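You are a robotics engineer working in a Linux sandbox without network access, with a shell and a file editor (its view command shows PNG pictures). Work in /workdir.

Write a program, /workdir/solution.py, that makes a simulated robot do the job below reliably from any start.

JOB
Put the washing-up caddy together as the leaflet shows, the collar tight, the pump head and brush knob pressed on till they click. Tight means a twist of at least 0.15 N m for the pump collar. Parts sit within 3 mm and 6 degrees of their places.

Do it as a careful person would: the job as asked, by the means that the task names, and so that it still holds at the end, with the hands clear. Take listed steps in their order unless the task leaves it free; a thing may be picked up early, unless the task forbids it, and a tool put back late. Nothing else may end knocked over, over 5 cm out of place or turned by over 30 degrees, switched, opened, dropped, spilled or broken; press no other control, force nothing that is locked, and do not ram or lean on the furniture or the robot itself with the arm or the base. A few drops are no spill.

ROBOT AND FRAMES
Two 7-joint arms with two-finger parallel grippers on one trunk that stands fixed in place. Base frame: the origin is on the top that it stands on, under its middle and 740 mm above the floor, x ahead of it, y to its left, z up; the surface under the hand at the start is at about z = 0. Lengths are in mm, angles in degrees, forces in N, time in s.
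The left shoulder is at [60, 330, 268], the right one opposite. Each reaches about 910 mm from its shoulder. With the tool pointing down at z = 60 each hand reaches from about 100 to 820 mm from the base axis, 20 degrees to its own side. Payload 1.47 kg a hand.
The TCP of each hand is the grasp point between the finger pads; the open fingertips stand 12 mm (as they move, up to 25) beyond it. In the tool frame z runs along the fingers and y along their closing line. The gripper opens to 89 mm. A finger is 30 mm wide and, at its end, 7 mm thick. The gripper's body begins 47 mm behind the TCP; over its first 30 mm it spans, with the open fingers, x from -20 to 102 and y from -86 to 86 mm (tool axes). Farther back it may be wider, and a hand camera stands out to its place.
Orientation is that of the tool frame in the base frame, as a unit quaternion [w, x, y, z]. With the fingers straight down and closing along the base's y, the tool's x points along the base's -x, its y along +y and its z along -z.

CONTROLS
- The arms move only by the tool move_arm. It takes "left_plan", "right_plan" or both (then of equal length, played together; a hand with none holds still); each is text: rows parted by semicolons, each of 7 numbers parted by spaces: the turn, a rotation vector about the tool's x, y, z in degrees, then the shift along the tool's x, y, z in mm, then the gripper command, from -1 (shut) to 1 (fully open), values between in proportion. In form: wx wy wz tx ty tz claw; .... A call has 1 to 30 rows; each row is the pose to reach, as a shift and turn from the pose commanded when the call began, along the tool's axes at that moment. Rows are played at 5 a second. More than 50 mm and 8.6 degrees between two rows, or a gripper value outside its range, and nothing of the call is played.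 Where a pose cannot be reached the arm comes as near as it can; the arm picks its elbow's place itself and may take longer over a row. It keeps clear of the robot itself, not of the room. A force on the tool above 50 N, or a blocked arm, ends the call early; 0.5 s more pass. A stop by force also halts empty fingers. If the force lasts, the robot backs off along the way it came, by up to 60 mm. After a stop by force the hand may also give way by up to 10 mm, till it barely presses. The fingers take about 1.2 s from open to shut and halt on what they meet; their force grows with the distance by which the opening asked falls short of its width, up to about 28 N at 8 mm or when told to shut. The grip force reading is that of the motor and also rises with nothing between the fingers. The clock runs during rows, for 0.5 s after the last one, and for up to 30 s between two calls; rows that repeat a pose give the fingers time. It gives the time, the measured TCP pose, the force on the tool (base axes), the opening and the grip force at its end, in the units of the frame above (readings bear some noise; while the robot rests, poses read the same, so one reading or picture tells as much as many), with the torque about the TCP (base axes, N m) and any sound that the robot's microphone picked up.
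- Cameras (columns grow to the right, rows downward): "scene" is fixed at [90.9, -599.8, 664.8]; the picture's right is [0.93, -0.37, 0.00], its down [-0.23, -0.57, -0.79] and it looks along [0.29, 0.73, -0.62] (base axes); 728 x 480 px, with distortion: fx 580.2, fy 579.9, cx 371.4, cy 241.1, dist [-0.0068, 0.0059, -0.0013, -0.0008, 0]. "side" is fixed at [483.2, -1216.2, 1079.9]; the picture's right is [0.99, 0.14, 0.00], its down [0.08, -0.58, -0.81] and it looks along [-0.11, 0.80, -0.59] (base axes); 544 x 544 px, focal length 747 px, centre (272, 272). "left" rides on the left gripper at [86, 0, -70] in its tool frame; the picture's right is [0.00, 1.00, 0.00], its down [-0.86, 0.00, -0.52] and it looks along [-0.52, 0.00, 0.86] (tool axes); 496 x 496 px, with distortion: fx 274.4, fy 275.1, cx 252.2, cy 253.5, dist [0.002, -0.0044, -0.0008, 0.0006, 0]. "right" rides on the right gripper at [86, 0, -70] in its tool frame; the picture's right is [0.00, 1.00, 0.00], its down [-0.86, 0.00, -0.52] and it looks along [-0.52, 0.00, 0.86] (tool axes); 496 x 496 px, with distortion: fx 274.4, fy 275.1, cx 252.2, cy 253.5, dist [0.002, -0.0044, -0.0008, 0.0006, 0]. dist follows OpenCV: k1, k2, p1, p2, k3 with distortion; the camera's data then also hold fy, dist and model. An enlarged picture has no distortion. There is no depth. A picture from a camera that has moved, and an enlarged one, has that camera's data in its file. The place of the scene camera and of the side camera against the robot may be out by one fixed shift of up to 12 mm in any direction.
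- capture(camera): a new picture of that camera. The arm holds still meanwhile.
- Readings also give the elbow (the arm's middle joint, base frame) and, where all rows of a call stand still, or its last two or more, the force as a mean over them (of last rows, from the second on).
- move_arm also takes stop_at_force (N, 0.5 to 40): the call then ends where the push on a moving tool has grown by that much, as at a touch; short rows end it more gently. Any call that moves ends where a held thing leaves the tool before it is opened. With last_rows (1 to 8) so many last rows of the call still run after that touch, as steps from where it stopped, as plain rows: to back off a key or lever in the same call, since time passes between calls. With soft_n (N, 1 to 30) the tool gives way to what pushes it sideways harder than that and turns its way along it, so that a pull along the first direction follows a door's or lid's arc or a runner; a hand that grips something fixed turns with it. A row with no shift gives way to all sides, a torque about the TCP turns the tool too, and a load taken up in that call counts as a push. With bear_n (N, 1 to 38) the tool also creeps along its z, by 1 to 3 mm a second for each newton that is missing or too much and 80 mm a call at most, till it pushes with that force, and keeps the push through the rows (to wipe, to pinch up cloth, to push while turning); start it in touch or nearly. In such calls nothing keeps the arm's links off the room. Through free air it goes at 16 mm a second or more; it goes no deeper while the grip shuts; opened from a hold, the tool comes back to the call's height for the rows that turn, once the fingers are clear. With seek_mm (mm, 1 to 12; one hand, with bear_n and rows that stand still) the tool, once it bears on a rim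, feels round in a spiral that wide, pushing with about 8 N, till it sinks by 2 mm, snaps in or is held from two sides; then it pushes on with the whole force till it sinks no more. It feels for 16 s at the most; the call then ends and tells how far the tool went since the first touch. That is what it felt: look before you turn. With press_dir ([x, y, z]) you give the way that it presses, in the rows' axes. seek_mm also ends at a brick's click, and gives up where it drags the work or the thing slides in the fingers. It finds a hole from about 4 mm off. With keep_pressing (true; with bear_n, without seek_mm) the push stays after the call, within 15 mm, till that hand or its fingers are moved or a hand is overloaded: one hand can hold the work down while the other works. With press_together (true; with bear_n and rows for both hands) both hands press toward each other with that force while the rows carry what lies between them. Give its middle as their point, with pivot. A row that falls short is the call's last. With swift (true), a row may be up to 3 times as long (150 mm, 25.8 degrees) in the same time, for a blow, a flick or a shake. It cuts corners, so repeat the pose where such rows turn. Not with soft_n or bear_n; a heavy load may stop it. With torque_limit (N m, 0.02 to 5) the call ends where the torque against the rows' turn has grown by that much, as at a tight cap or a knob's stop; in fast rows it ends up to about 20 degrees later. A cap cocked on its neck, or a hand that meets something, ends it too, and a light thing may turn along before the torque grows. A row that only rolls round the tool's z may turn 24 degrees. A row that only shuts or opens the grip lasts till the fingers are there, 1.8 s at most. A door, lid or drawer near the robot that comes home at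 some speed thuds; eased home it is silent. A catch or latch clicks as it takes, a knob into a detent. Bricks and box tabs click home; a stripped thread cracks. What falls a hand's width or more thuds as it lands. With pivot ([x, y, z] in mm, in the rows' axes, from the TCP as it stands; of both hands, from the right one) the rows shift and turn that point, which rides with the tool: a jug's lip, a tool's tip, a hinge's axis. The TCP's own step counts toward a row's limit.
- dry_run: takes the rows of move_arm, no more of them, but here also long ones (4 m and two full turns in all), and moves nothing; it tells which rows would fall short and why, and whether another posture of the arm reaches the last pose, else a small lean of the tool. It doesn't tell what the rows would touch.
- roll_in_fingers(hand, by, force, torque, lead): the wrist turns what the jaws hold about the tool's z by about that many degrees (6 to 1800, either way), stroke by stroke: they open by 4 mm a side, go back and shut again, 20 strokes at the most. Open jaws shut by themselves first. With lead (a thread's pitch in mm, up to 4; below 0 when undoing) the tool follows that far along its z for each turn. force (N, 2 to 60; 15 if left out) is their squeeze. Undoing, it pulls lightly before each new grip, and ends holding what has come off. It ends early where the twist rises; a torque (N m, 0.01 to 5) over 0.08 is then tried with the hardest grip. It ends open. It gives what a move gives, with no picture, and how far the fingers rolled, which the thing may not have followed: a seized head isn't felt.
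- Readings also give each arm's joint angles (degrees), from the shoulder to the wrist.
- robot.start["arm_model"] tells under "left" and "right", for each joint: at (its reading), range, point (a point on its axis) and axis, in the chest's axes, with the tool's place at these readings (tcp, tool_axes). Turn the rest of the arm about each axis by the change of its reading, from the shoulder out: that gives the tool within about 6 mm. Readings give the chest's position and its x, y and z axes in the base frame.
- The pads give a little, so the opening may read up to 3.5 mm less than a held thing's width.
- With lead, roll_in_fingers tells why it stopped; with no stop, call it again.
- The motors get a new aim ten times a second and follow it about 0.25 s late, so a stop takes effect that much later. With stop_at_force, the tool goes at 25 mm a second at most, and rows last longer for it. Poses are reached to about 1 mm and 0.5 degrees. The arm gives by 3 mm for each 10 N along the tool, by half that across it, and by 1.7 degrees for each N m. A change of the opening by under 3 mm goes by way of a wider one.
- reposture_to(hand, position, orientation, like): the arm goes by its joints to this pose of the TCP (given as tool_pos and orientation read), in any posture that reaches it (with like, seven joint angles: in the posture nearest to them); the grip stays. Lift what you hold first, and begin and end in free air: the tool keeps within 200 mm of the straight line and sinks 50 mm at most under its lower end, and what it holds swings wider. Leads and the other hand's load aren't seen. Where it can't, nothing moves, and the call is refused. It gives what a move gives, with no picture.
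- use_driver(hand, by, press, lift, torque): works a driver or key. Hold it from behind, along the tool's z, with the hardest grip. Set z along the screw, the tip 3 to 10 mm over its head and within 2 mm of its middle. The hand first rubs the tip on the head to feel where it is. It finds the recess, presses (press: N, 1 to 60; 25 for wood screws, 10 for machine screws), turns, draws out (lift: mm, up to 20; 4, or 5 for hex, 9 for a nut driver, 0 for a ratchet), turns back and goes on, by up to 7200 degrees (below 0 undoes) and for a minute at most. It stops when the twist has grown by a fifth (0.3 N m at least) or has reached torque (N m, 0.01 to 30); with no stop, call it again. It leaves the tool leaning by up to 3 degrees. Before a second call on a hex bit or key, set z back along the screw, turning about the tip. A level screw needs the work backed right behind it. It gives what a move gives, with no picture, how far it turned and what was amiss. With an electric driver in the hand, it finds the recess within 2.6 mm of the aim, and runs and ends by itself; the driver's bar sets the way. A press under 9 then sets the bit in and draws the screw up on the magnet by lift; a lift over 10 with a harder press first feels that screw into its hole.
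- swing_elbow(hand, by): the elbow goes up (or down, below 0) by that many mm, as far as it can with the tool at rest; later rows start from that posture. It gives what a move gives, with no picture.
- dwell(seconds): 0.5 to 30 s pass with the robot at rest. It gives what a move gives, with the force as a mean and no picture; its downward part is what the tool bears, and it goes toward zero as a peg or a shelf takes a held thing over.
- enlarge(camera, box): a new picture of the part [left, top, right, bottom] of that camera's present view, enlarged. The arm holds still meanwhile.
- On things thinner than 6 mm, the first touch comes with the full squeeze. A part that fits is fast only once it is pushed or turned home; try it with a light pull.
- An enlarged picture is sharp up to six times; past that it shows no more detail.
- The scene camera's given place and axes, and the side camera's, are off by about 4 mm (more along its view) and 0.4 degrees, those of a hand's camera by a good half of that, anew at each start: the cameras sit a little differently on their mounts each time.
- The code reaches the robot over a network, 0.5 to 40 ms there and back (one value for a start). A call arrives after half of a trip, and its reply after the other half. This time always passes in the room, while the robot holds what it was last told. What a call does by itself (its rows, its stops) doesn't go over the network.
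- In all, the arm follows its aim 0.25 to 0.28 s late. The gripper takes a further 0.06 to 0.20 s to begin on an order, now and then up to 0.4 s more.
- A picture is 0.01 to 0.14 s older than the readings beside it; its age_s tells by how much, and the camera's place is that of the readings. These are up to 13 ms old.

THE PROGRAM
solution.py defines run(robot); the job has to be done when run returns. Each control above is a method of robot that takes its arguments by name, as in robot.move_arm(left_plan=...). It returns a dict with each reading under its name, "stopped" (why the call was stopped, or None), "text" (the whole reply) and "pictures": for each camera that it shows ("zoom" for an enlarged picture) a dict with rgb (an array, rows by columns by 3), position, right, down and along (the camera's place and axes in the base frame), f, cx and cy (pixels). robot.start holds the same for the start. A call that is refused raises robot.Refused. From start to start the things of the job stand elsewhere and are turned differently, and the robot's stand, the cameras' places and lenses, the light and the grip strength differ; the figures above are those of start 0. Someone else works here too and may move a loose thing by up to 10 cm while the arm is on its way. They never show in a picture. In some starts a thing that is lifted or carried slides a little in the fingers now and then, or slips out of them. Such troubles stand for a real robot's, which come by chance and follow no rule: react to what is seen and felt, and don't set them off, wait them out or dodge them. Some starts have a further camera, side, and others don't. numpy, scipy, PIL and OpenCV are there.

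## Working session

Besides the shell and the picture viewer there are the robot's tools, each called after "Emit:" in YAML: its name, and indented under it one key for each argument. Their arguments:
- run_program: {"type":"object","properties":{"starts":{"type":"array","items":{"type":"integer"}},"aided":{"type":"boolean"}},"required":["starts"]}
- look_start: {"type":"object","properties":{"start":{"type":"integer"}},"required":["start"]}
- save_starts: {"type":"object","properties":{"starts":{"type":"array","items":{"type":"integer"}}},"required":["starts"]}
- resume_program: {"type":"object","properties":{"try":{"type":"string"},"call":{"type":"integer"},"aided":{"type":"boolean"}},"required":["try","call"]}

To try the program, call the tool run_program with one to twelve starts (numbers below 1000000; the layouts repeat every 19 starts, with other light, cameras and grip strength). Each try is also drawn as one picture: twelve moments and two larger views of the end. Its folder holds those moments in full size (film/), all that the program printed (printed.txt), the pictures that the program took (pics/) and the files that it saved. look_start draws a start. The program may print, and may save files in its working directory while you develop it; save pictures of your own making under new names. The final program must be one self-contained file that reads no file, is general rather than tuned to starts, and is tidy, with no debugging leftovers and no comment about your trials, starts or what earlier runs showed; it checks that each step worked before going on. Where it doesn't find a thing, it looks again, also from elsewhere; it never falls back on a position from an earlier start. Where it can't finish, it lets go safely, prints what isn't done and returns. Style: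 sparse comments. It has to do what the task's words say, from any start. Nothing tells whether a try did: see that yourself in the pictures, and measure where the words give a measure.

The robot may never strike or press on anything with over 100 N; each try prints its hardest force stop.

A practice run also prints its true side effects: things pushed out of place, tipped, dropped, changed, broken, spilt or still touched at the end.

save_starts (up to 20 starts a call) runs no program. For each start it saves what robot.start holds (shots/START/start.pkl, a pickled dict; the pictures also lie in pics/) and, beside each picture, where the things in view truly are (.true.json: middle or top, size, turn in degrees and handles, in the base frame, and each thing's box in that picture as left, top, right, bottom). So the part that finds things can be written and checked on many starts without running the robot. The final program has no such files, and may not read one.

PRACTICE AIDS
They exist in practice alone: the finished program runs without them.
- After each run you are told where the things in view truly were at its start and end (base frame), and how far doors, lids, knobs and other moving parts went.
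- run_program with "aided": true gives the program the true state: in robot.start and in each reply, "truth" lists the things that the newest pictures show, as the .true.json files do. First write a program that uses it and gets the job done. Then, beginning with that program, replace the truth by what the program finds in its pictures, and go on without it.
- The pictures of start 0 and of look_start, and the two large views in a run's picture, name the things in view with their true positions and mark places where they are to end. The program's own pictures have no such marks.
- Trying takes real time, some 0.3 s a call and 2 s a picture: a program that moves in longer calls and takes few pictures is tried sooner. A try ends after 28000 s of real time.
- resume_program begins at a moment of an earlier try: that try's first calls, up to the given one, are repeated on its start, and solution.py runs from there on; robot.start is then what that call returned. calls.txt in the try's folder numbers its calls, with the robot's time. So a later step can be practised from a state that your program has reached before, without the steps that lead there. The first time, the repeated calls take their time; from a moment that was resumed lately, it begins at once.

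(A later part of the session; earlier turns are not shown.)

```bash
cd /workdir && cat src/10_geom.py src/20_kin.py src/25_solid.py src/30_mesh.py
```

```text
import functools
import itertools

import cv2
import numpy as np
from scipy import ndimage
from scipy.sparse.csgraph import dijkstra
from scipy.spatial.transform import Rotation

X, Y, Z = np.eye(3)
HANDS = ('left', 'right')


# ---------------------------------------------------------------- geometry

def unit(v):
    v = np.asarray(v, float)
    return v / np.maximum(np.linalg.norm(v, axis=-1, keepdims=True), 1e-12)


def rot(axis, degrees):
    """Rotation matrices about one axis, for one angle or an array of them."""
    a = np.radians(np.asarray(degrees, float))[..., None, None]
    k = np.cross(np.eye(3), unit(axis))
    return np.eye(3) + np.sin(a) * k + (1 - np.cos(a)) * (k @ k)


def rotvec(R):
    return Rotation.from_matrix(R).as_rotvec(degrees=True)


def from_rotvec(w):
    return Rotation.from_rotvec(w, degrees=True).as_matrix()


def pose(p=(0, 0, 0), R=np.eye(3)):
    p, R = np.asarray(p, float), np.asarray(R, float)
    T = np.zeros(np.broadcast_shapes(p.shape[:-1], R.shape[:-2]) + (4, 4))
    T[..., :3, :3], T[..., :3, 3], T[..., 3, 3] = R, p, 1
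    return T


def turn(axis, degrees):
    return pose(R=rot(axis, degrees))


def inv(T):
    R = np.swapaxes(T[..., :3, :3], -1, -2)
    return pose(-(R @ T[..., :3, 3:])[..., 0], R)


def apply(T, points):
    return np.asarray(points, float) @ np.swapaxes(T[..., :3, :3], -1, -2) + (
        T[..., None, :3, 3] if T.ndim > 2 else T[:3, 3])


def shifted(T, v):
    return pose(T[..., :3, 3] + v, T[..., :3, :3])


def angle(a, b):
    return np.degrees(np.arccos(np.clip(np.sum(unit(a) * unit(b), -1), -1, 1)))


def wrap(degrees, period=360):
    return (degrees + period / 2) % period - period / 2


def heading(v):
    return np.degrees(np.arctan2(v[1], v[0]))


def align(a, b):
    """The smallest rotation that takes direction a to direction b."""
    axis = np.cross(a, b)
    if np.linalg.norm(axis) < 1e-9:
        axis = np.cross(a, [0.6, 0.64, 0.48])
    return rot(axis, angle(a, b))


def gap(A, B):
    """Distance and angle between two poses."""
    return np.linalg.norm(A[:3, 3] - B[:3, 3]), np.linalg.norm(rotvec(A[:3, :3].T @ B[:3, :3]))


def between(A, B, s):
    return pose(A[:3, 3] + s * (B[:3, 3] - A[:3, 3]), A[:3, :3] @ from_rotvec(s * rotvec(A[:3, :3].T @ B[:3, :3])))


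def orthonormal(R):
    u, _, vt = np.linalg.svd(R)
    return u @ vt


DOWN = np.diag([-1.0, 1.0, -1.0])
CAMERA = pose([85.8, 0, -70.6], from_rotvec([-24.4, -24.4, 87.6]))


# ---------------------------------------------------------------- kinematics

def swing(axis, a, b):
    """The turn about axis that brings a nearest to b."""
    along = (a @ axis) * (b @ axis)
    return np.degrees(np.arctan2(np.cross(a, b) @ axis, np.sum(a * b, -1) - along))


def swing_twice(u, v, a, b, sign):
    """Turns about the square axes u and v (v first) that take a to b, and where they exist."""
    a, b = unit(a), unit(b)
    rest = 1 - (b @ u) ** 2 - (a @ v) ** 2
    c = (b @ u)[..., None] * u + (a @ v)[..., None] * v + (sign * np.sqrt(np.abs(rest)))[..., None] * np.cross(u, v)
    return swing(u, c, b), swing(v, a, c), rest > 0


class Chain:
    """One arm as seven screw axes in the base frame."""

    def __init__(self, model, chest):
        self.zero = np.array(model['at'], float)
        self.low, self.high = np.array(model['range'], float).T
        self.points = apply(chest, model['point'])
        self.axes = unit(np.array(model['axis']) @ chest[:3, :3].T)
        self.tool = chest @ pose(model['tcp'], orthonormal(np.array(model['tool_axes']).T))
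        self.shoulder, self.elbow, self.wrist = self.points[[1, 3, 5]]

    def joint(self, i, change):
        R = rot(self.axes[i], change)
        return pose(self.points[i] - R @ self.points[i], R)

    def links(self, q):
        change = np.asarray(q, float) - self.zero
        return list(itertools.accumulate((self.joint(i, change[..., i]) for i in range(7)), np.matmul))

    def forward(self, q):
        return self.links(q)[-1] @ self.tool

    def jacobian(self, q):
        links = self.links(q)
        tip = (links[-1] @ self.tool)[..., :3, 3]
        axes = np.stack([T[..., :3, :3] @ a for T, a in zip(links, self.axes)], -2)
        points = np.stack([T[..., :3, :3] @ p + T[..., :3, 3] for T, p in zip(links, self.points)], -2)
        shift = np.radians(np.cross(axes, tip[..., None, :] - points))
        return np.swapaxes(np.concatenate([shift, axes], -1), -1, -2)

    def postures(self, T, step=5.0):
        """All postures that reach T, sampled along the last joint."""
        last = np.repeat(np.arange(self.low[6] + 2, self.high[6], step) - self.zero[6], 4)
        wrist_sign, shoulder_sign = np.resize([1, -1], len(last)), np.resize([1, 1, -1, -1], len(last))
        A = T @ inv(self.tool) @ self.joint(6, -last)
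        reach = np.linalg.norm(apply(A, [self.wrist])[:, 0] - self.shoulder, axis=1)
        axis = self.axes[3]
        upper, fore = self.shoulder - self.elbow, self.wrist - self.elbow
        cos = (upper @ upper + fore @ fore - reach ** 2) / (2 * np.linalg.norm(upper) * np.linalg.norm(fore))
        now = swing(axis, upper, fore)
        d4 = np.sign(now) * np.degrees(np.arccos(np.clip(cos, -1, 1))) - now
        a = apply(inv(A), [self.shoulder])[:, 0] - self.wrist
        b = apply(self.joint(3, -d4), [self.shoulder])[:, 0] - self.wrist
        d5, d6, ok = swing_twice(self.axes[4], self.axes[5], a, b, wrist_sign)
        R = A[:, :3, :3] @ np.swapaxes(rot(axis, d4) @ rot(self.axes[4], d5) @ rot(self.axes[5], d6), 1, 2)
        d1, d2, ok2 = swing_twice(self.axes[0], self.axes[1], np.tile(self.axes[2], (len(last), 1)),
                                  R @ self.axes[2], shoulder_sign)
        R = np.swapaxes(rot(self.axes[0], d1) @ rot(self.axes[1], d2), 1, 2) @ R
        d3 = swing(self.axes[2], axis, R @ axis)
        middle = (self.low + self.high) / 2
        q = middle + wrap(np.stack([d1, d2, d3, d4, d5, d6, last], 1) + self.zero - middle)
        return q[ok & ok2 & (np.abs(cos) < 1) & (self.margin(q) > 0)]

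    def margin(self, q):
        return np.minimum(q - self.low, self.high - q).min(-1)

    def follow(self, q, T, steps=4):
        """The postures that the least joint motion leads to when the tool goes straight to T."""
        q = np.array(q, float)
        for left in list(range(steps, 0, -1)) + [1]:
            now = self.forward(q)
            error = np.concatenate([(T - now)[..., :3, 3], rotvec((T @ inv(now))[..., :3, :3])], -1) / left
            J = self.jacobian(q)
            Jt = np.swapaxes(J, -1, -2)
            q = q + (Jt @ np.linalg.solve(J @ Jt + 1e-3 * np.eye(6), error[..., None]))[..., 0]
        return q


# ---------------------------------------------------------------- collision shapes

class Solids:
    """Convex pieces, each a box swept by a disc in its xy plane and by a ball."""

    def __init__(self, frames=(), sizes=()):
        self.sizes = np.reshape(sizes, (-1, 5)).astype(float)
        self.frames = np.asarray(frames, float) if len(self.sizes) else np.zeros((0, 4, 4))
        self.half = self.sizes[:, :3] + self.sizes[:, 3:4] * [1, 1, 0] + self.sizes[:, 4:]

    def __add__(self, other):
        lead = np.broadcast_shapes(self.frames.shape[:-3], other.frames.shape[:-3])
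        frames = [np.broadcast_to(s.frames, lead + s.frames.shape[-3:]) for s in (self, other)]
        return Solids(np.concatenate(frames, -3), np.vstack([self.sizes, other.sizes]))

    def at(self, T):
        return Solids(T[..., None, :, :] @ self.frames, self.sizes)

    def grown(self, by):
        return Solids(self.frames, self.sizes + [0, 0, 0, 0, by])

    def clearance(self, other, limit=40.0):
        """A lower bound of the distance to the other solids, for each placing of these."""
        lead = self.frames.shape[:-3]
        if not len(self.sizes) or not len(other.sizes):
            return np.full(lead, limit)
        mine = self.frames.reshape(-1, len(self.sizes), 4, 4)
        local = np.moveaxis(apply(inv(other.frames), mine[..., :3, 3].reshape(-1, 3)), 0, 1)
        far = np.linalg.norm(np.maximum(np.abs(local) - other.half, 0), axis=2).reshape(len(mine), -1, len(other.sizes))
        k, i, j = np.nonzero(far < np.linalg.norm(self.half, axis=1)[:, None] + limit)
        result = np.full(len(mine), limit)
        np.minimum.at(result, k, separation(inv(other.frames)[j] @ mine[k, i], self.sizes[i], other.sizes[j]))
        return result.reshape(lead)

    def hides(self, eye, points):
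        """Which of the points are out of sight from eye."""
        back = inv(self.frames)
        start = apply(back, [eye])
        run = apply(back, points) - start + 1e-9
        a, b = (-self.half[:, None] - start) / run, (self.half[:, None] - start) / run
        enter, leave = np.maximum(np.minimum(a, b).max(2), 0), np.minimum(np.maximum(a, b).min(2), 1)
        i, j = np.nonzero(enter < leave)
        share = enter[i, j, None] + (leave - enter)[i, j, None] * np.linspace(0, 1, 7)
        out = np.maximum(np.abs(start[i] + share[..., None] * run[i, j, None]) - self.sizes[i, None, :3], 0)
        across = np.maximum(np.hypot(out[..., 0], out[..., 1]) - self.sizes[i, 3:4], 0)
        hidden = np.zeros(len(points), bool)
        hidden[j[(np.hypot(across, out[..., 2]) <= self.sizes[i, 4:] + 1e-6).any(1)]] = True
        return hidden


def separation(T, a, b):
    """The widest gap along a few axes between pieces a, placed at T, and pieces b at the origin."""
    R, p = T[:, :3, :3], T[:, :3, 3]
    own = np.swapaxes(R, 1, 2)
    near = p
    for _ in range(3):
        far = np.clip(near, -b[:, :3], b[:, :3])
        near = p + np.einsum('nij,nj->ni', R, np.clip(np.einsum('nij,nj->ni', own, far - p), -a[:, :3], a[:, :3]))
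    link = near - far
    round_a = link - own[:, 2] * np.sum(link * own[:, 2], 1, keepdims=True)
    axes = unit(np.concatenate([own, np.broadcast_to(np.eye(3), own.shape),
                                np.cross(own[:, :, None], np.eye(3)).reshape(-1, 9, 3),
                                np.stack([link, link * [1, 1, 0], round_a], 1)], 1) + 1e-9)
    width = 0
    for n, size in ((np.abs(axes @ R), a), (np.abs(axes), b)):
        width = width + (n @ size[:, :3, None])[..., 0] + np.hypot(n[..., 0], n[..., 1]) * size[:, 3:4] + size[:, 4:]
    return (np.abs(axes @ p[..., None])[..., 0] - width).max(1)


def box(low, high, corner=0.0):
    half = np.abs(np.subtract(high, low)) / 2
    return Solids([pose(np.add(low, high) / 2)], [*(half - [corner, corner, 0]), corner, 0])


def drum(radius, low, high):
    return box([-radius, -radius, low], [radius, radius, high], radius)


def rod(a, b, radius):
    run = np.subtract(b, a)
    return Solids([pose(np.add(a, b) / 2, align(Z, run))], [0, 0, np.linalg.norm(run) / 2, 0, radius])


def joined(solids):
    return sum(solids, Solids())


def tip_reach(opening):
    """How far the fingertips stand beyond the TCP."""
    return np.sqrt(55 ** 2 - (opening / 2 - 9) ** 2) - 30


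@functools.lru_cache(None)
def finger_solids(opening):
    y, tip = opening / 2, tip_reach(opening)
    one = box([-15, y, tip - 42], [15, y + 7, tip]) + box([-10, y + 1, tip - 45], [10, y + 13, tip - 6])
    return one + one.at(turn(Z, 180))


@functools.lru_cache(None)
def palm_solids(opening):
    y, tip = opening / 2, tip_reach(opening)
    links = (box([-16, y + 3, tip - 56], [16, y + 20, tip - 36]) + box([-14, y - 2, -75], [14, y + 33, tip - 50])
             + box([-10, 30, -100], [10, 54 + 0.74 * y, -40 - 0.35 * y]))
    return (links + links.at(turn(Z, 180)) + box([-21, -45, -100], [28, 45, -46], 8)
            + box([-37, -51, -152], [38, 51, -90], 22) + box([-57, -18, -119], [-30, 18, -78])
            + box([-15, -15, -30], [15, 15, 0]).at(CAMERA) + rod([90, 0, -85], [37, 0, -120], 9)
            + box([-39, -54, -182], [39, 54, -150], 30))


def hand_solids(opening):
    return finger_solids(round(opening)) + palm_solids(round(opening))


def link_solids(chain):
    """Solids for the links that follow some of the joints, as they stand at the chain's zero."""
    point, axis = chain.points, chain.axes
    fore, down = axis[4] * np.sign(axis[4] @ (point[5] - point[3])), chain.tool[:3, 2]
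    return {1: rod(point[1] - 60 * axis[1], point[1] + 60 * axis[1], 60) + rod(point[1], point[2], 62),
            3: rod(point[3] - 55 * axis[3], point[3] + 55 * axis[3], 62) + rod(point[3], point[5] - 240 * fore, 60),
            4: rod(point[5] - 260 * fore, point[5] - 150 * fore, 48)
            + rod(point[5] - 150 * fore - 15 * axis[5], point[5] - 55 * axis[5], 46)
            + rod(point[5] - 55 * axis[5], point[5] + 10 * axis[5], 44),
            5: rod(point[6] - 65 * down, point[6] - 110 * down, 42) + rod(point[5], point[6] - 90 * down, 42)}


# ---------------------------------------------------------------- shapes

def loft(rings, closed=True):
    """Triangles through rings of equally many points, listed from bottom to top, anticlockwise."""
    rings = np.asarray(rings, float)
    n, m = rings.shape[:2]
    i, j = np.meshgrid(np.arange(n - 1), np.arange(m), indexing='ij')
    a, b = (i * m + j).ravel(), (i * m + (j + 1) % m).ravel()
    faces = [np.stack([a, b, b + m], 1), np.stack([a, b + m, a + m], 1)]
    if closed:
        k = np.arange(1, m - 1)
        faces += [np.stack([0 * k, k + 1, k], 1), np.stack([0 * k, k, k + 1], 1) + (n - 1) * m]
    return rings.reshape(-1, 3)[np.concatenate(faces)]


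def lathe(profile, sides=24):
    a = np.arange(sides) * 2 * np.pi / sides
    k = 2 / (1 + np.cos(np.pi / sides))
    return loft([np.stack([k * r * np.cos(a), k * r * np.sin(a), z + 0 * a], 1) for r, z in profile])


def outline(half_x, half_y, corner, z):
    a = np.radians([0, 30, 60, 90]) if corner else np.zeros(1)
    return np.concatenate([np.stack([sx * (half_x - corner) + corner * np.cos(a + k * np.pi / 2),
                                     sy * (half_y - corner) + corner * np.sin(a + k * np.pi / 2), z + 0 * a], 1)
                           for k, (sx, sy) in enumerate([(1, 1), (-1, 1), (-1, -1), (1, -1)])])


def block(low, high, corner=0.0, edge=0.0):
    """A box with rounded upright edges (corner) and rounded top and bottom edges (edge)."""
    middle, half = np.add(low, high) / 2, np.subtract(high, low) / 2
    a = np.radians([0, 30, 60, 90]) if edge else np.zeros(1)
    steps = list(zip(edge * (1 - np.sin(a)), half[2] - edge * (1 - np.cos(a))))
    steps = [(inset, -z) for inset, z in steps] + steps[::-1]
    return middle + loft([outline(half[0] - inset, half[1] - inset, corner and max(corner - inset, 0.05), z)
                          for inset, z in steps])


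def tube(path, radius, sides=12):
    """A round bar along a path in the yz plane."""
    path = np.asarray(path, float)
    legs = unit(np.diff(path, axis=0))
    across = np.cross(unit(np.vstack([legs[:1], legs]) + np.vstack([legs, legs[-1:]])), X)
    a = np.arange(sides)[:, None] * 2 * np.pi / sides
    return loft([p + radius * (np.cos(a) * X + np.sin(a) * n) for p, n in zip(path, across)])


class Mesh:
    """Triangles, and the edges among them that show in a picture: creases and outlines."""

    def __init__(self, *pieces, marks=(), crease=40):
        triangles = np.concatenate(pieces)
        self.vertices, faces = np.unique(np.round(triangles.reshape(-1, 3), 4), axis=0, return_inverse=True)
        self.faces = faces.reshape(-1, 3)
        self.normals = unit(np.cross(triangles[:, 1] - triangles[:, 0], triangles[:, 2] - triangles[:, 0]))
        pairs = np.sort(self.faces[:, [[0, 1], [1, 2], [2, 0]]].reshape(-1, 2), 1)
        order = np.lexsort(pairs.T)
        same = np.flatnonzero((pairs[order[1:]] == pairs[order[:-1]]).all(1))
        sides = np.stack([order[same], order[same + 1]], 1) // 3
        bend = angle(self.normals[sides[:, 0]], self.normals[sides[:, 1]])
        self.edges = self.vertices[pairs[order[same]][bend > 1]]
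        self.sides, self.sharp = sides[bend > 1], bend[bend > 1] > crease
        self.marks = np.concatenate([np.stack([m, np.roll(m, -1, 0)], 1) for m in marks] or [np.zeros((0, 2, 3))])
        self.middle = (self.vertices.min(0) + self.vertices.max(0)) / 2
        self.radius = np.linalg.norm(self.vertices - self.middle, axis=1).max()

    def facing(self, eye):
        return np.sum(self.normals * (eye - self.vertices[self.faces[:, 0]]), 1) > 0

    def hides(self, eye, points, slack=0.4):
        """Which of the points lie behind this shape, seen from eye."""
        front = self.facing(eye)
        a, b, c = np.moveaxis((self.vertices - eye)[self.faces[front]], 1, 0)
        rays = points - eye
        hidden = np.zeros(len(points), bool)
        if not len(a) or not len(rays):
            return hidden
        ways = unit(rays).astype(np.float32)
        inside = np.ones((len(rays), len(a)), bool)
        for u, v in ((a, b), (b, c), (c, a)):
            inside &= ways @ unit(np.cross(v, u)).astype(np.float32).T > -1e-6
        i, j = np.nonzero(inside)
        n = self.normals[front][j]
        depth = np.sum(a[j] * n, 1) / np.minimum(np.sum(ways[i] * n, 1), -1e-9)
        length = np.linalg.norm(rays[i], axis=1)
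        hidden[i[(depth < length - slack) & (np.sum((a[j] - rays[i]) * n, 1) > slack / 4)]] = True
        return hidden

    def contour(self, eye, count):
        """About count visible edge points, their directions, and which of them are on an outline."""
        front = self.facing(eye)[self.sides]
        rim = front[:, 0] != front[:, 1]
        shown = rim | self.sharp & front[:, 0]
        edges = np.concatenate([self.edges[shown], self.marks])
        rim = np.concatenate([rim[shown], np.zeros(len(self.marks), bool)])
        runs = edges[:, 1] - edges[:, 0]
        lengths = np.linalg.norm(np.cross(runs, unit(edges[:, 0] - eye)), axis=1) + 1e-9
        ends = np.cumsum(lengths)
        at = (np.arange(count) + 0.5) * ends[-1] / count
        k = np.searchsorted(ends, at)
        points = edges[k, 1] - runs[k] * ((ends[k] - at) / lengths[k])[:, None]
        seen = ~self.hides(eye, points)
        return points[seen], unit(runs[k][seen]), rim[k][seen]
```

```bash
cd /workdir && cat src/60_arm.py dev/e6.py dev/shape.py dev/fit0.py dev/cal.py dev/truths.py
```

```text
# ---------------------------------------------------------------- arms

MARGIN = 14.0
JOINT_EFFORT = np.array([1, 1, 1, 1, 0.7, 0.7, 0.4])
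JOINT_REACH = np.radians([650, 650, 450, 550, 300, 300, 140])


class Trouble(Exception):
    """A step that did not work; the part is looked for and taken up anew."""


class Arm:
    def __init__(self, rig, hand):
        self.rig, self.hand = rig, hand
        start = rig.reading
        self.chain = Chain(start['arm_model'][hand], pose(start['chest position'], np.transpose(start['chest axes'])))
        self.links = link_solids(self.chain)
        self.column = (drum(64, 0, 14) + drum(50, 0, 300)).at(pose(self.chain.shoulder * [1, 1, 0]))
        self.side = np.sign(self.chain.shoulder[1])
        self.asked = self.width
        self.part = self.grasp = None
        self.lens = start['pictures'][hand]
        self.pixels = len(self.lens['rgb'])
        self.mount, self.offset = np.eye(4), np.zeros(3)
        postures = self.chain.postures(pose([320, 500 * self.side, 380], rot(Z, -60 * self.side) @ DOWN))
        self.home = postures[np.argmin(self.strain(postures))]

    def read(self, name):
        return np.array(self.rig.reading[f'{self.hand}_{name}'], float)

    @property
    def tool(self):
        return pose(self.read('tool_pos'), Rotation.from_quat(np.roll(self.read('orientation'), -1)).as_matrix())

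    @property
    def joints(self):
        return self.read('joint angles')

    @property
    def width(self):
        return float(self.read('width'))

    @property
    def other(self):
        return next(arm for arm in self.rig.arms if arm is not self)

    def load(self):
        """The hand with what it holds, in the tool frame."""
        return hand_solids(self.width) + (self.part.solids.at(self.grasp) if self.part else Solids())

    def body(self, q=None, load=None):
        links = self.chain.links(self.joints if q is None else q)
        hand = (self.load() if load is None else load).at(links[6] @ self.chain.tool)
        return hand + joined(solids.at(links[i]) for i, solids in self.links.items())

    def clearance(self, q, obstacles, load=None):
        """How far the arm keeps from the obstacles; from itself, any gap counts as ample."""
        load = self.load() if load is None else load
        links = self.chain.links(q)
        tool = links[6] @ self.chain.tool
        own = [load.at(inv(links[i]) @ tool).clearance(self.links[i], 1) for i in (1, 3, 4)]
        wrist = self.links[4].at(links[4]) + self.links[5].at(links[5])
        own.append(wrist.at(inv(links[1])).clearance(self.links[1], 1))
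        free = np.minimum(self.body(q, load).clearance(obstacles), (load.at(tool) + wrist).clearance(self.column))
        return np.where(np.min(own, 0) > 0, free, -1)

    def strain(self, q):
        """How awkward postures are: near a joint's end, twisted, or with the elbow low."""
        elbow = apply(self.chain.links(q)[2], [self.chain.elbow])[..., 0, :]
        return (3 * np.maximum(25 - self.chain.margin(q), 0) + 0.25 * np.abs(q[..., 2]) + 0.1 * np.abs(q[..., 4])
                + 0.2 * (565 - elbow[..., 2]) + 0.3 * np.maximum(np.abs(q[..., 0]) - 90, 0))

    def effort(self, q):
        return np.linalg.norm((q - self.joints) * JOINT_EFFORT, axis=-1)

    def posture(self, T, obstacles, load=None, margin=MARGIN, then=()):
        """The easiest free posture for T, from which the tool can go straight on to other poses; and its cost."""
        postures = self.chain.postures(T)
        postures = postures[self.chain.margin(postures) > 6]
        if not len(postures):
            return None, np.inf
        cost = self.strain(postures) + 0.25 * self.effort(postures)
        order = np.argsort(cost)
        for some in (order[:4], order[4::4]):
            if len(some):
                good = self.clearance(postures[some], obstacles, load) >= margin
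                for further in then:
                    q = self.chain.follow(postures[some], further)
                    good &= (self.chain.margin(q) > 5) & (np.abs(q - postures[some]).max(1) < 50)
                    good &= self.clearance(q, obstacles, Solids()) >= MARGIN
                if good.any():
                    return postures[some[good][0]], cost[some[good][0]]
        return None, np.inf

    def route(self, goal, obstacles):
        """Postures to go through, in straight lines of the joints, on a short free way to the goal."""
        ends = np.array([self.joints, goal])
        room = np.minimum(self.clearance(ends, obstacles) - 1.5, MARGIN)
        tools = self.chain.forward(ends)
        lifts = [[up * Z - back * T[:3, 2] for T in tools]
                 for up, back in ((25, 0), (50, 0), (85, 0), (130, 0), (200, 0), (300, 0), (0, 50), (60, 110))]
        lifted = self.chain.follow(np.tile(ends, (len(lifts), 1)), shifted(tools, np.array(lifts)).reshape(-1, 4, 4))
        known = np.vstack([lifted, self.home])
        random = np.random.default_rng(0)
        blends = random.uniform(size=(60, 7))
        extra = random.choice(known, 60) * blends + random.choice(known, 60) * (1 - blends)
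        extra = np.vstack([known, extra + random.normal(0, 12, extra.shape)])
        extra = extra[(self.chain.margin(extra) > 4) & (self.clearance(extra, obstacles) >= MARGIN)]
        nodes = np.vstack([ends, extra])
        cost = np.linalg.norm((nodes[:, None] - nodes) * JOINT_EFFORT, axis=2) + 6
        checked = set()
        for _ in range(250):
            length, before = dijkstra(cost, indices=1, return_predecessors=True)
            if length[0] > 1e5:
                break
            way = [0]
            while way[-1] != 1:
                way.append(before[way[-1]])
            for i, j in set(zip(way, way[1:])) - checked:
                travel = np.abs(nodes[j] - nodes[i]) @ JOINT_REACH
                share = np.linspace(0, 1, int(travel / 18) + 2)
                needed = np.minimum(room[0] + 0.1 * travel * share if i == 0 else MARGIN,
                                    room[1] + 0.1 * travel * (1 - share) if j == 1 else MARGIN)
                q = nodes[i] + share[:, None] * (nodes[j] - nodes[i])
                if (self.clearance(q, obstacles) < np.minimum(needed, MARGIN)).any():
                    cost[i, j] = cost[j, i] = 1e6
                    break
                checked.add((i, j))
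            else:
                return nodes[way]
        return None

    def travel(self, goal, T=None):
        """Go to a posture, ending exactly at T if that is given. Tells whether it got there."""
        way = self.route(goal, self.rig.obstacles(self))
        if way is None:
            return False
        stops = [a + share * (b - a) for a, b in zip(way, way[1:])
                 for share in np.linspace(0, 1, int(np.max(np.abs(b - a) * JOINT_EFFORT) / 45) + 2)[1:]]
        for q in stops:
            pose_there = T if q is stops[-1] and T is not None else self.chain.forward(q)
            try:
                reply = self.call('reposture_to', hand=self.hand, position=pose_there[:3, 3].tolist(), like=q.tolist(),
                                  orientation=np.roll(Rotation.from_matrix(pose_there[:3, :3]).as_quat(), 1).tolist())
            except self.rig.robot.Refused as refusal:
                note('refused', self.hand, q.round(), refusal)
                return False
            if reply['stopped']:
                raise Trouble(f'the {self.hand} arm was stopped on its way: {reply["stopped"]}')
            if np.abs(self.joints - q).max() > 20:
                note('posture', self.hand, q.round(), self.joints)
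                return False
        return True

    def park(self):
        if self.effort(self.home) > 12 and not self.travel(self.home):
            raise Trouble(f'the {self.hand} arm finds no way back')

    def call(self, control, **arguments):
        reply = self.rig.call(control, **arguments)
        if self.part and self.asked == 0 and self.width < self.part.held_width - self.part.slack:
            part, self.part = self.part, None
            part.pose, part.sure = self.tool @ self.grasp, False
            raise Trouble(f'the {part.name} slipped out of the fingers')
        return reply

    def play(self, rows, **options):
        claw = np.clip(self.asked / 44.5 - 1, -1, 1)
        plan = '; '.join(' '.join(f'{x:.3f}' for x in (*row, claw)) for row in rows)
        return self.call('move_arm', **{f'{self.hand}_plan': plan}, **options)

    def move(self, T, step=15.0, **options):
        """Go straight to T in rows of that length."""
        change = inv(self.tool) @ T
        whole = np.concatenate([rotvec(change[:3, :3]), change[:3, 3]])
        count = int(max(np.linalg.norm(whole[3:]) / step, np.linalg.norm(whole[:3]) / min(step / 2, 8))) + 1
        return self.play(np.linspace(0, whole, min(count, 30) + 1)[1:], **options)

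    def settle(self, T, within=0.4):
        for _ in range(4):
            off, turned = gap(self.tool, T)
            if off < within and turned < within / 2:
                break
            self.move(T, 4)

    def grip(self, opening):
        self.asked = opening
        self.play([np.zeros(6)])

    def enlarge(self, low, high):
        reply = self.rig.call('enlarge', camera=self.hand, box=[int(round(x)) for x in (*low, *high)])
        return View(reply['pictures']['zoom'], self)

    def picture(self, centre, size):
        """A picture of a region of that size."""
        seen = apply(inv(self.tool @ CAMERA), centre)
        scale = self.lens['f'] / max(seen[2], 1)
        half = np.clip(size / 2 * scale, self.pixels / 12, self.pixels / 2)
        middle = np.clip(seen[:2] * scale + [self.lens['cx'], self.lens['cy']], half, self.pixels - half)
        return self.enlarge(middle - half, middle + half)

    def panorama(self):
        """Two pictures that cover the view down to the fingers."""
        return [self.enlarge(self.pixels * np.array([left, 0]), self.pixels * np.array([left + 0.6, 0.6]))
                for left in (0, 0.4)]
import pickle
np.set_printoptions(precision=2,suppress=True,linewidth=150)
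note=print
class View:
    def __init__(s,pic,arm):
        s.d=dict(pic=pic,hand=arm.hand,reading={k:v for k,v in arm.rig.reading.items() if k not in('pictures',)})
        LOG.append(s.d)
LOG=[]
class Rig:
    def __init__(s,robot):
        s.robot=robot;s.reading=robot.start;s.arms=[Arm(s,h) for h in HANDS]
    def call(s,c,**k):
        r=getattr(s.robot,c)(**k)
        if 'left_tool_pos' in r: s.reading=r
        return r
    def obstacles(s,arm):
        return box([-200,-900,-100],[900,900,170])+box([420,-900,0],[900,900,280])+box([630,-900,0],[900,900,900])+rod([0,0,0],[-110,0,900],25)+arm.other.body()+arm.other.column
def run(robot):
    rig=Rig(robot)
    for a in rig.arms:
        T=a.tool;a.move(shifted(T,Z*max(0,370-T[2,3])),30)
    for a in rig.arms: a.park()
    for a in rig.arms:
        a.panorama()
        for x,y,z,yaw in ((290,260,390,-10),(360,20,390,20)):
            T=pose([x,y*a.side,z],rot(Z,yaw*a.side)@DOWN)
            q,c=a.posture(T,rig.obstacles(a))
            if not a.travel(q,T): print('no way')
            a.panorama()
        a.park()
    pickle.dump((LOG,{k:v for k,v in robot.start.items()}),open('log.pkl','wb'))
exec(open('/workdir/dev/meas.py').read());exec(open('/workdir/dev/fit0.py').read())
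from scipy.spatial import cKDTree
def ring(r,z): a=np.arange(24)*np.pi/12; k=2/(1+np.cos(np.pi/24)); return np.c_[k*r*np.cos(a),k*r*np.sin(a),z+0*a]
def rail(g):
    w,h,c,r=g; a=np.radians(np.arange(0,91,18))
    arc=np.c_[0*a,w-c+c*np.cos(a),h-c+c*np.sin(a)]
    half=np.vstack([[0,w,0],arc]);return Mesh(tube(np.vstack([half,half[::-1]*[1,-1,1]]),r))
def grate(g):
    L,W,rw,rh,fx,ft,fw,H,c=g
    fins=[apply(turn(Y,90),block([-H,-fw,x-ft],[-1,fw,x+ft],corner=c).reshape(-1,3)).reshape(-1,3,3) for x in(-fx,0,fx)]
    return Mesh(*fins,block([-L,W-rw,0],[L,W,rh]),block([-L,-W,0],[L,rw-W,rh]))
M={
'square soap bottle':([26,84,2.5,11.5,96,9,8,95],lambda g:Mesh(block([-g[0],-g[0],0],[g[0],g[0],g[1]],g[2],g[2]),lathe([(g[3],g[1]),(g[3],g[4]),(g[5],g[4]),(g[6],g[7]),(g[6],g[1]+.5)])),96),
'soap pump':([2.5,56,7.3,63,87.5,11,89.5,6,103,4.8,104.5,3.6,110.5,2.3,112],lambda g:Mesh(lathe([(g[0],0),(g[0],g[1]),(g[2],g[3]),(g[2],g[4]),(g[5],g[4]),(g[5],g[6]),(g[7],g[6]),(g[7],g[8]),(g[9],g[10]),(g[11],g[10]),(g[11],g[12]),(g[13],g[14])])),112),
'pump collar':([16,17,6.7,13,15],lambda g:Mesh(lathe([(g[2],g[4]),(g[3]-1,g[4]),(g[3]-1,1),(g[3],0),(g[0],0),(g[0],g[1]),(g[2],g[1]),(g[2],g[4])])[:-44]),17),
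'pump head':([4.8,8.3,8,10.8,11,20.5,8.5,23,30,3.5,14,20],lambda g:Mesh(lathe([(3.7,7),(3.7,1),(g[0],0),(g[1],0),(g[1],g[2]),(g[3],g[4]),(g[3],g[5]),(g[6],g[7])]),block([9,-g[9],g[10]],[g[8],g[9],g[11]])),23),
'brush head':([25,22,16,23.2,28,21.5,30,6,38.5,4.5,40],lambda g:Mesh(lathe([(g[0],0),(g[1],g[2]),(g[3],g[2]),(g[3],g[4]),(g[5],g[6]),(g[7],g[6]),(g[7],g[8]),(g[9],g[10])])),40),
'brush knob':([13,8,11,12,18,19,28,13,34.5,6,37],lambda g:Mesh(lathe([(g[0],0),(g[0],g[1]),(g[2],g[3]),(g[4],g[5]),(g[4],g[6]),(g[7],g[8]),(g[9],g[10])]),crease=60),37),
'sponge grate':([41,30,6,5,35,1.5,25,32,4],grate,32),
'cloth rail':([65,123,12,3],rail,126)}
def initial(n,t,H):
    c=np.array(t['centre'],float);R=rot(Z,t['yaw'])
    if t['tilt']==180: R=R@rot(X,180)
    if t['tilt']==90: R=rot(Z,t['yaw']+YAW90)@rot(Y,90)
    return pose(c,R)@pose([-9.5*(n=='pump head'),0,-H/2])
YAW90=-90
ims=[]
for n in sys.argv[1:]:
    g0,mk,H=M[n];g0=np.array(g0,float);V=[];T0=[]
    for k,run in enumerate(('008_start12','008_start2')):
        log,truth,B=pickle.load(open(f'/workdir/v/{run}.pkl','rb'))
        T0.append(initial(n,truth[n],H))
        for i,l in enumerate(log):
            if l['tag']==n and not(k==1 and (i in(16,18) or i>34 or n=='soap pump')) and not(k==0 and i==21): v=View(l['pic'],l['C']);v.k=k;V.append(v)
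    def Ts(x): return [T@pose([0,0,H/2])@pose(x[6*k:6*k+3],from_rotvec(x[6*k+3:6*k+6]))@pose([0,0,-H/2]) for k,T in enumerate(T0)]
    x=np.zeros(12+len(g0)+2*len(V))
    def cont(x,N):
        m=mk(g0+x[12:12+len(g0)]);T=Ts(x);o=[]
        for j,v in enumerate(V):
            P,D,rim=m.contour(apply(inv(T[v.k]),v.eye),N);s=x[12+len(g0)+2*j:][:2]
            o.append((apply(T[v.k],P)+v.T[:3,:2]@s,D@T[v.k][:3,:3].T,rim))
        return o
    for reach in (3,2,1.5,1,1,.7,.5):
        obs=[]
        for v,(P,D,rim) in zip(V,cont(x,500)):
            A,r,w,u,nn=probe(v,P,D,reach);z=v.project(P)[1];obs.append((u+nn*(r*v.f/z)[:,None],nn,w*np.where(rim,1,.6),z/v.f,u))
        def res(x):
            o=[]
            for v,(P,D,rim),(e,nn,w,s,u0) in zip(V,cont(x,1500),obs):
                u=v.project(P)[0];t=unit(v.project(P+.01*D)[0]-u);d,j=cKDTree(u).query(u0);n2=t[j][:,::-1]*[1,-1];n2*=np.sign(np.sum(n2*nn,1))[:,None]
                o.append(np.sum((u[j]-e)*n2,1)*s*w)
            return np.concatenate(o+[x[:12]*np.tile([.1,.1,.1,.3,.3,.2],2),x[12:12+len(g0)]*(3 if reach>1.5 else .25),x[12+len(g0):]*1])
        r=res(x);J=np.stack([(res(x+.05*e)-r)/.05 for e in np.eye(len(x))],1);nr=sum(len(o[0]) for o in obs)
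        good=np.ones(len(r));good[:nr]=np.abs(J[:nr]).max(1)<2.5;w=good.copy()
        for it in range(6):
            d=-np.linalg.solve(J.T@(J*w[:,None]),J.T@(w*r));w[:nr]=good[:nr]/(1+((r+J@d)[:nr]/(reach/6))**2)
        x+=d
    print(n,'pose',x[:12],'\n   ',g0+x[12:12+len(g0)],'shift rms',x[12+len(g0):].std().round(2))
    for j in (0,1,2,len(V)-1):
        v=V[j];ims.append(draw(v,mk(g0+x[12:12+len(g0)]),shifted(Ts(x)[v.k],v.T[:3,:2]@x[12+len(g0)+2*j:][:2]),col=(0,255,0)))
mont(ims,'/workdir/v/%s.png'%sys.argv[1][-4:],4)
class View:
    def __init__(s,pic,T=None):
        s.T=campose(pic) if T is None else T; s.f=pic['f']; s.c=np.array([pic['cx'],pic['cy']]); s.rgb=pic['rgb']; s.levels={}; s.block=[]
    @property
    def eye(s): return s.T[:3,3]
    def project(s,P):
        c=(P-s.T[:3,3])@s.T[:3,:3]; return c[...,:2]/c[...,2:]*s.f+s.c, c[...,2]
    def level(s,step):
        k=int(round(2*np.log2(max(step,1))))
        if k not in s.levels:
            im=s.rgb.astype('f4'); s.levels[k]=cv2.GaussianBlur(im,(0,0),0.6*2**(k/2))
        return s.levels[k]
MIX=np.array([[.33,.33,.33],[1.2,-1.2,0],[0,1.2,-1.2]],'f4')
def probe(v,P,D,reach):
    u,z=v.project(P); t=unit(v.project(P+0.01*D)[0]-u); n=t[:,::-1]*[1,-1]
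    px=v.f/np.median(z); step=max(0.7,reach*px/8); K=max(3,int(np.ceil(reach*px/step)))+1
    k=np.arange(-K-1,K+2)
    xy=u[:,None,None]+n[:,None,None]*(k*step)[None,:,None,None]+t[:,None,None]*(np.array([-1.5,0,1.5])*max(step,1))[None,None,:,None]
    pr=cv2.remap(v.level(step),xy.reshape(len(u),-1,2).astype('f4'),None,cv2.INTER_LINEAR,borderMode=cv2.BORDER_REPLICATE).reshape(len(u),len(k),3,3).mean(2)
    g=np.linalg.norm((pr[:,2:]-pr[:,:-2])@MIX.T,axis=2)/(pr.mean((1,2))[:,None]+25)
    a,b,c=g[:,:-2],g[:,1:-1],g[:,2:]
    peak=(b>=a)&(b>c); off=k[2:-2]+np.where(peak,0.5*(a-c)/np.minimum(a-2*b+c,-1e-9),0)
    s=peak*b/(b+0.12)
    j=np.argmax(s*np.exp(-0.5*(off/(0.6*K))**2),1); i=np.arange(len(u))
    h,w=v.rgb.shape[:2]; ok=(u[:,0]>2)&(u[:,0]<w-3)&(u[:,1]>2)&(u[:,1]<h-3)&(z>20)
    A=(np.c_[n,-np.sum(n*(u-v.c),1)/v.f])@v.T[:3,:3].T
    return A,off[i,j]*step*z/v.f,s[i,j]*ok,u,n
def draw(v,mesh,T,im=None,col=(255,0,255),sc=1):
    if im is None: im=cv2.resize(v.rgb,None,fx=sc,fy=sc,interpolation=cv2.INTER_CUBIC)
    P,D,rim=mesh.contour(apply(inv(T),v.eye),900)
    for x,y in (v.project(apply(T,P))[0]+0.5)*sc-0.5: cv2.circle(im,(int(x*16),int(y*16)),8,col,-1,cv2.LINE_AA,4)
    return im
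def dpose(d,c): return pose(c+d[:3],from_rotvec(np.degrees(d[3:6])))@pose(-c)
def gn(res,x,nrob,fs=(3,2,1,.6,.4,.4,.4)):
    for f in fs:
        r=res(x);J=np.stack([(res(x+1e-3*e)-r)/1e-3 for e in np.eye(len(x))],1)
        w=np.ones(len(r))
        for it in range(5):
            d=-np.linalg.solve(J.T@(J*w[:,None])+1e-6*np.eye(len(x)),J.T@(w*r));w[:nrob]=1/(1+((r+J@d)[:nrob]/f)**2)
        x=x+d
    return x
exec(open('/workdir/dev/meas.py').read());exec(open('/workdir/dev/fit0.py').read())
def model(g):
    P=[];D=[]
    for (cx,cy,hx,hy) in ((g[0],g[1],g[2],g[2]),(g[3],g[4],g[5],g[6]),(g[7],g[8],g[9],g[9])):
        for t in np.linspace(-.85,.85,12):
            for s in(-1,1):
                P+=[[cx+t*hx,cy+s*hy,35],[cx+s*hx,cy+t*hy,35]];D+=[X,Y]
    for hx in g[10:12]:
        for a in np.arange(16)*np.pi/8:
            P.append([hx+g[13]*np.cos(a),g[12]+g[13]*np.sin(a),35]);D.append([-np.sin(a),np.cos(a),0])
    return np.array(P),np.array(D)
g0=np.array([-80,-9.3,26.65,0,-9.3,41.9,30.9,80,-9.3,25.75,-35,95,37.6,3.15])
for run in ('008_start2','008_start12'):
    log,truth=pickle.load(open(f'/workdir/runs/{run}/log.pkl','rb'))
    L=[l for l in log if l['tag']=='caddy base'];t=truth['caddy base'];c=np.array(t['centre'])
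    B0=pose([c[0],c[1],0],rot(Z,t['yaw']));P,D=model(g0);V=[View(l['pic']) for l in L];obs=[]
    for v in V:
        best=[]
        for tr in range(14):
            B=dpose(np.r_[np.random.randn(3)*[2,2,5],0,0,0],c)@B0
            for reach in (5,4,3,3,2,2,1.5,1,1):
                Pw=apply(B,P);A,r,w,u,n=probe(v,Pw,D@B[:3,:3].T,reach)
                J=np.c_[A,np.cross(Pw-c,A)];ww=w.copy()
                for it in range(4):
                    dl=np.linalg.solve(J.T@(J*ww[:,None])+np.diag([.01,.01,.01,1,1,1])*(3e4 if reach>2 else 1)**np.array([0,0,0,1,1,0]),J.T@(ww*r));ww=w/(1+((r-J@dl)/(reach/5))**2)
                B=dpose(dl,c)@B
            best.append((np.mean(w*np.exp(-(r/.3)**2)),tr,u+n*(r*v.f/v.project(Pw)[1])[:,None],n,w))
        obs.append(max(best)[2:])
    def camT(x,l):
        k=HANDS.index(l['hand']);return pose(x[18:21]*k)@campose(l['pic'])@pose(x[6+6*k:9+6*k],from_rotvec(x[9+6*k:12+6*k]))
    def res(x,w_=True):
        B=B0@pose(x[:3],from_rotvec(x[3:6]));P=apply(B,model(g0+x[21:])[0])
        for v,l in zip(V,L): v.T=camT(x,l)
        o=[np.sum((v.project(P)[0]-u)*n,1)*(w if w_ else 1) for v,(u,n,w) in zip(V,obs)]
        return np.concatenate(o+[x[21:]*.1,x[18:21]*1,x[24:26]*10,x[2:5]*[3,30,30],x[[11,17]]*5]) if w_ else o
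    x=gn(res,np.zeros(21+len(g0)),len(P)*len(V))
    print(np.array([np.median(np.abs(o))*1.48 for o in res(x,False)]),'\nbase',x[:6],'L',x[6:12],'R',x[12:18],x[18:21],'\n',g0+x[21:])
    for l in log: l['C']=camT(x,l)
    pickle.dump((log,truth,B0@pose(x[:3],from_rotvec(x[3:6]))),open(f'/workdir/v/{run}.pkl','wb'))
import json,glob
def truth(n):
    d={}
    for f in sorted(glob.glob(f'/workdir/shots/{n}/pics/*.true.json')):
        for t in json.load(open(f))['things']: d[t['name']]=t
    return d
if __name__=='__main__':
  for n in range(19):
    d=truth(n);s=f'{n:2d} '
    for k,a in (('caddy base','B'),('square soap bottle','bo'),('soap pump','pu'),('pump collar','co'),('pump head','he'),('pump packing','PP'),('rail packing','RP'),('leaflet','L')):
        t=d.get(k)
        s+=f"{a}({t['centre'][0]:.0f},{t['centre'][1]:.0f},{t['centre'][2]:.0f} y{t['yaw']:.0f}"+(f" T{t['tilt']}" if t['tilt'] else '')+') ' if t else a+'? '
    print(s)
```

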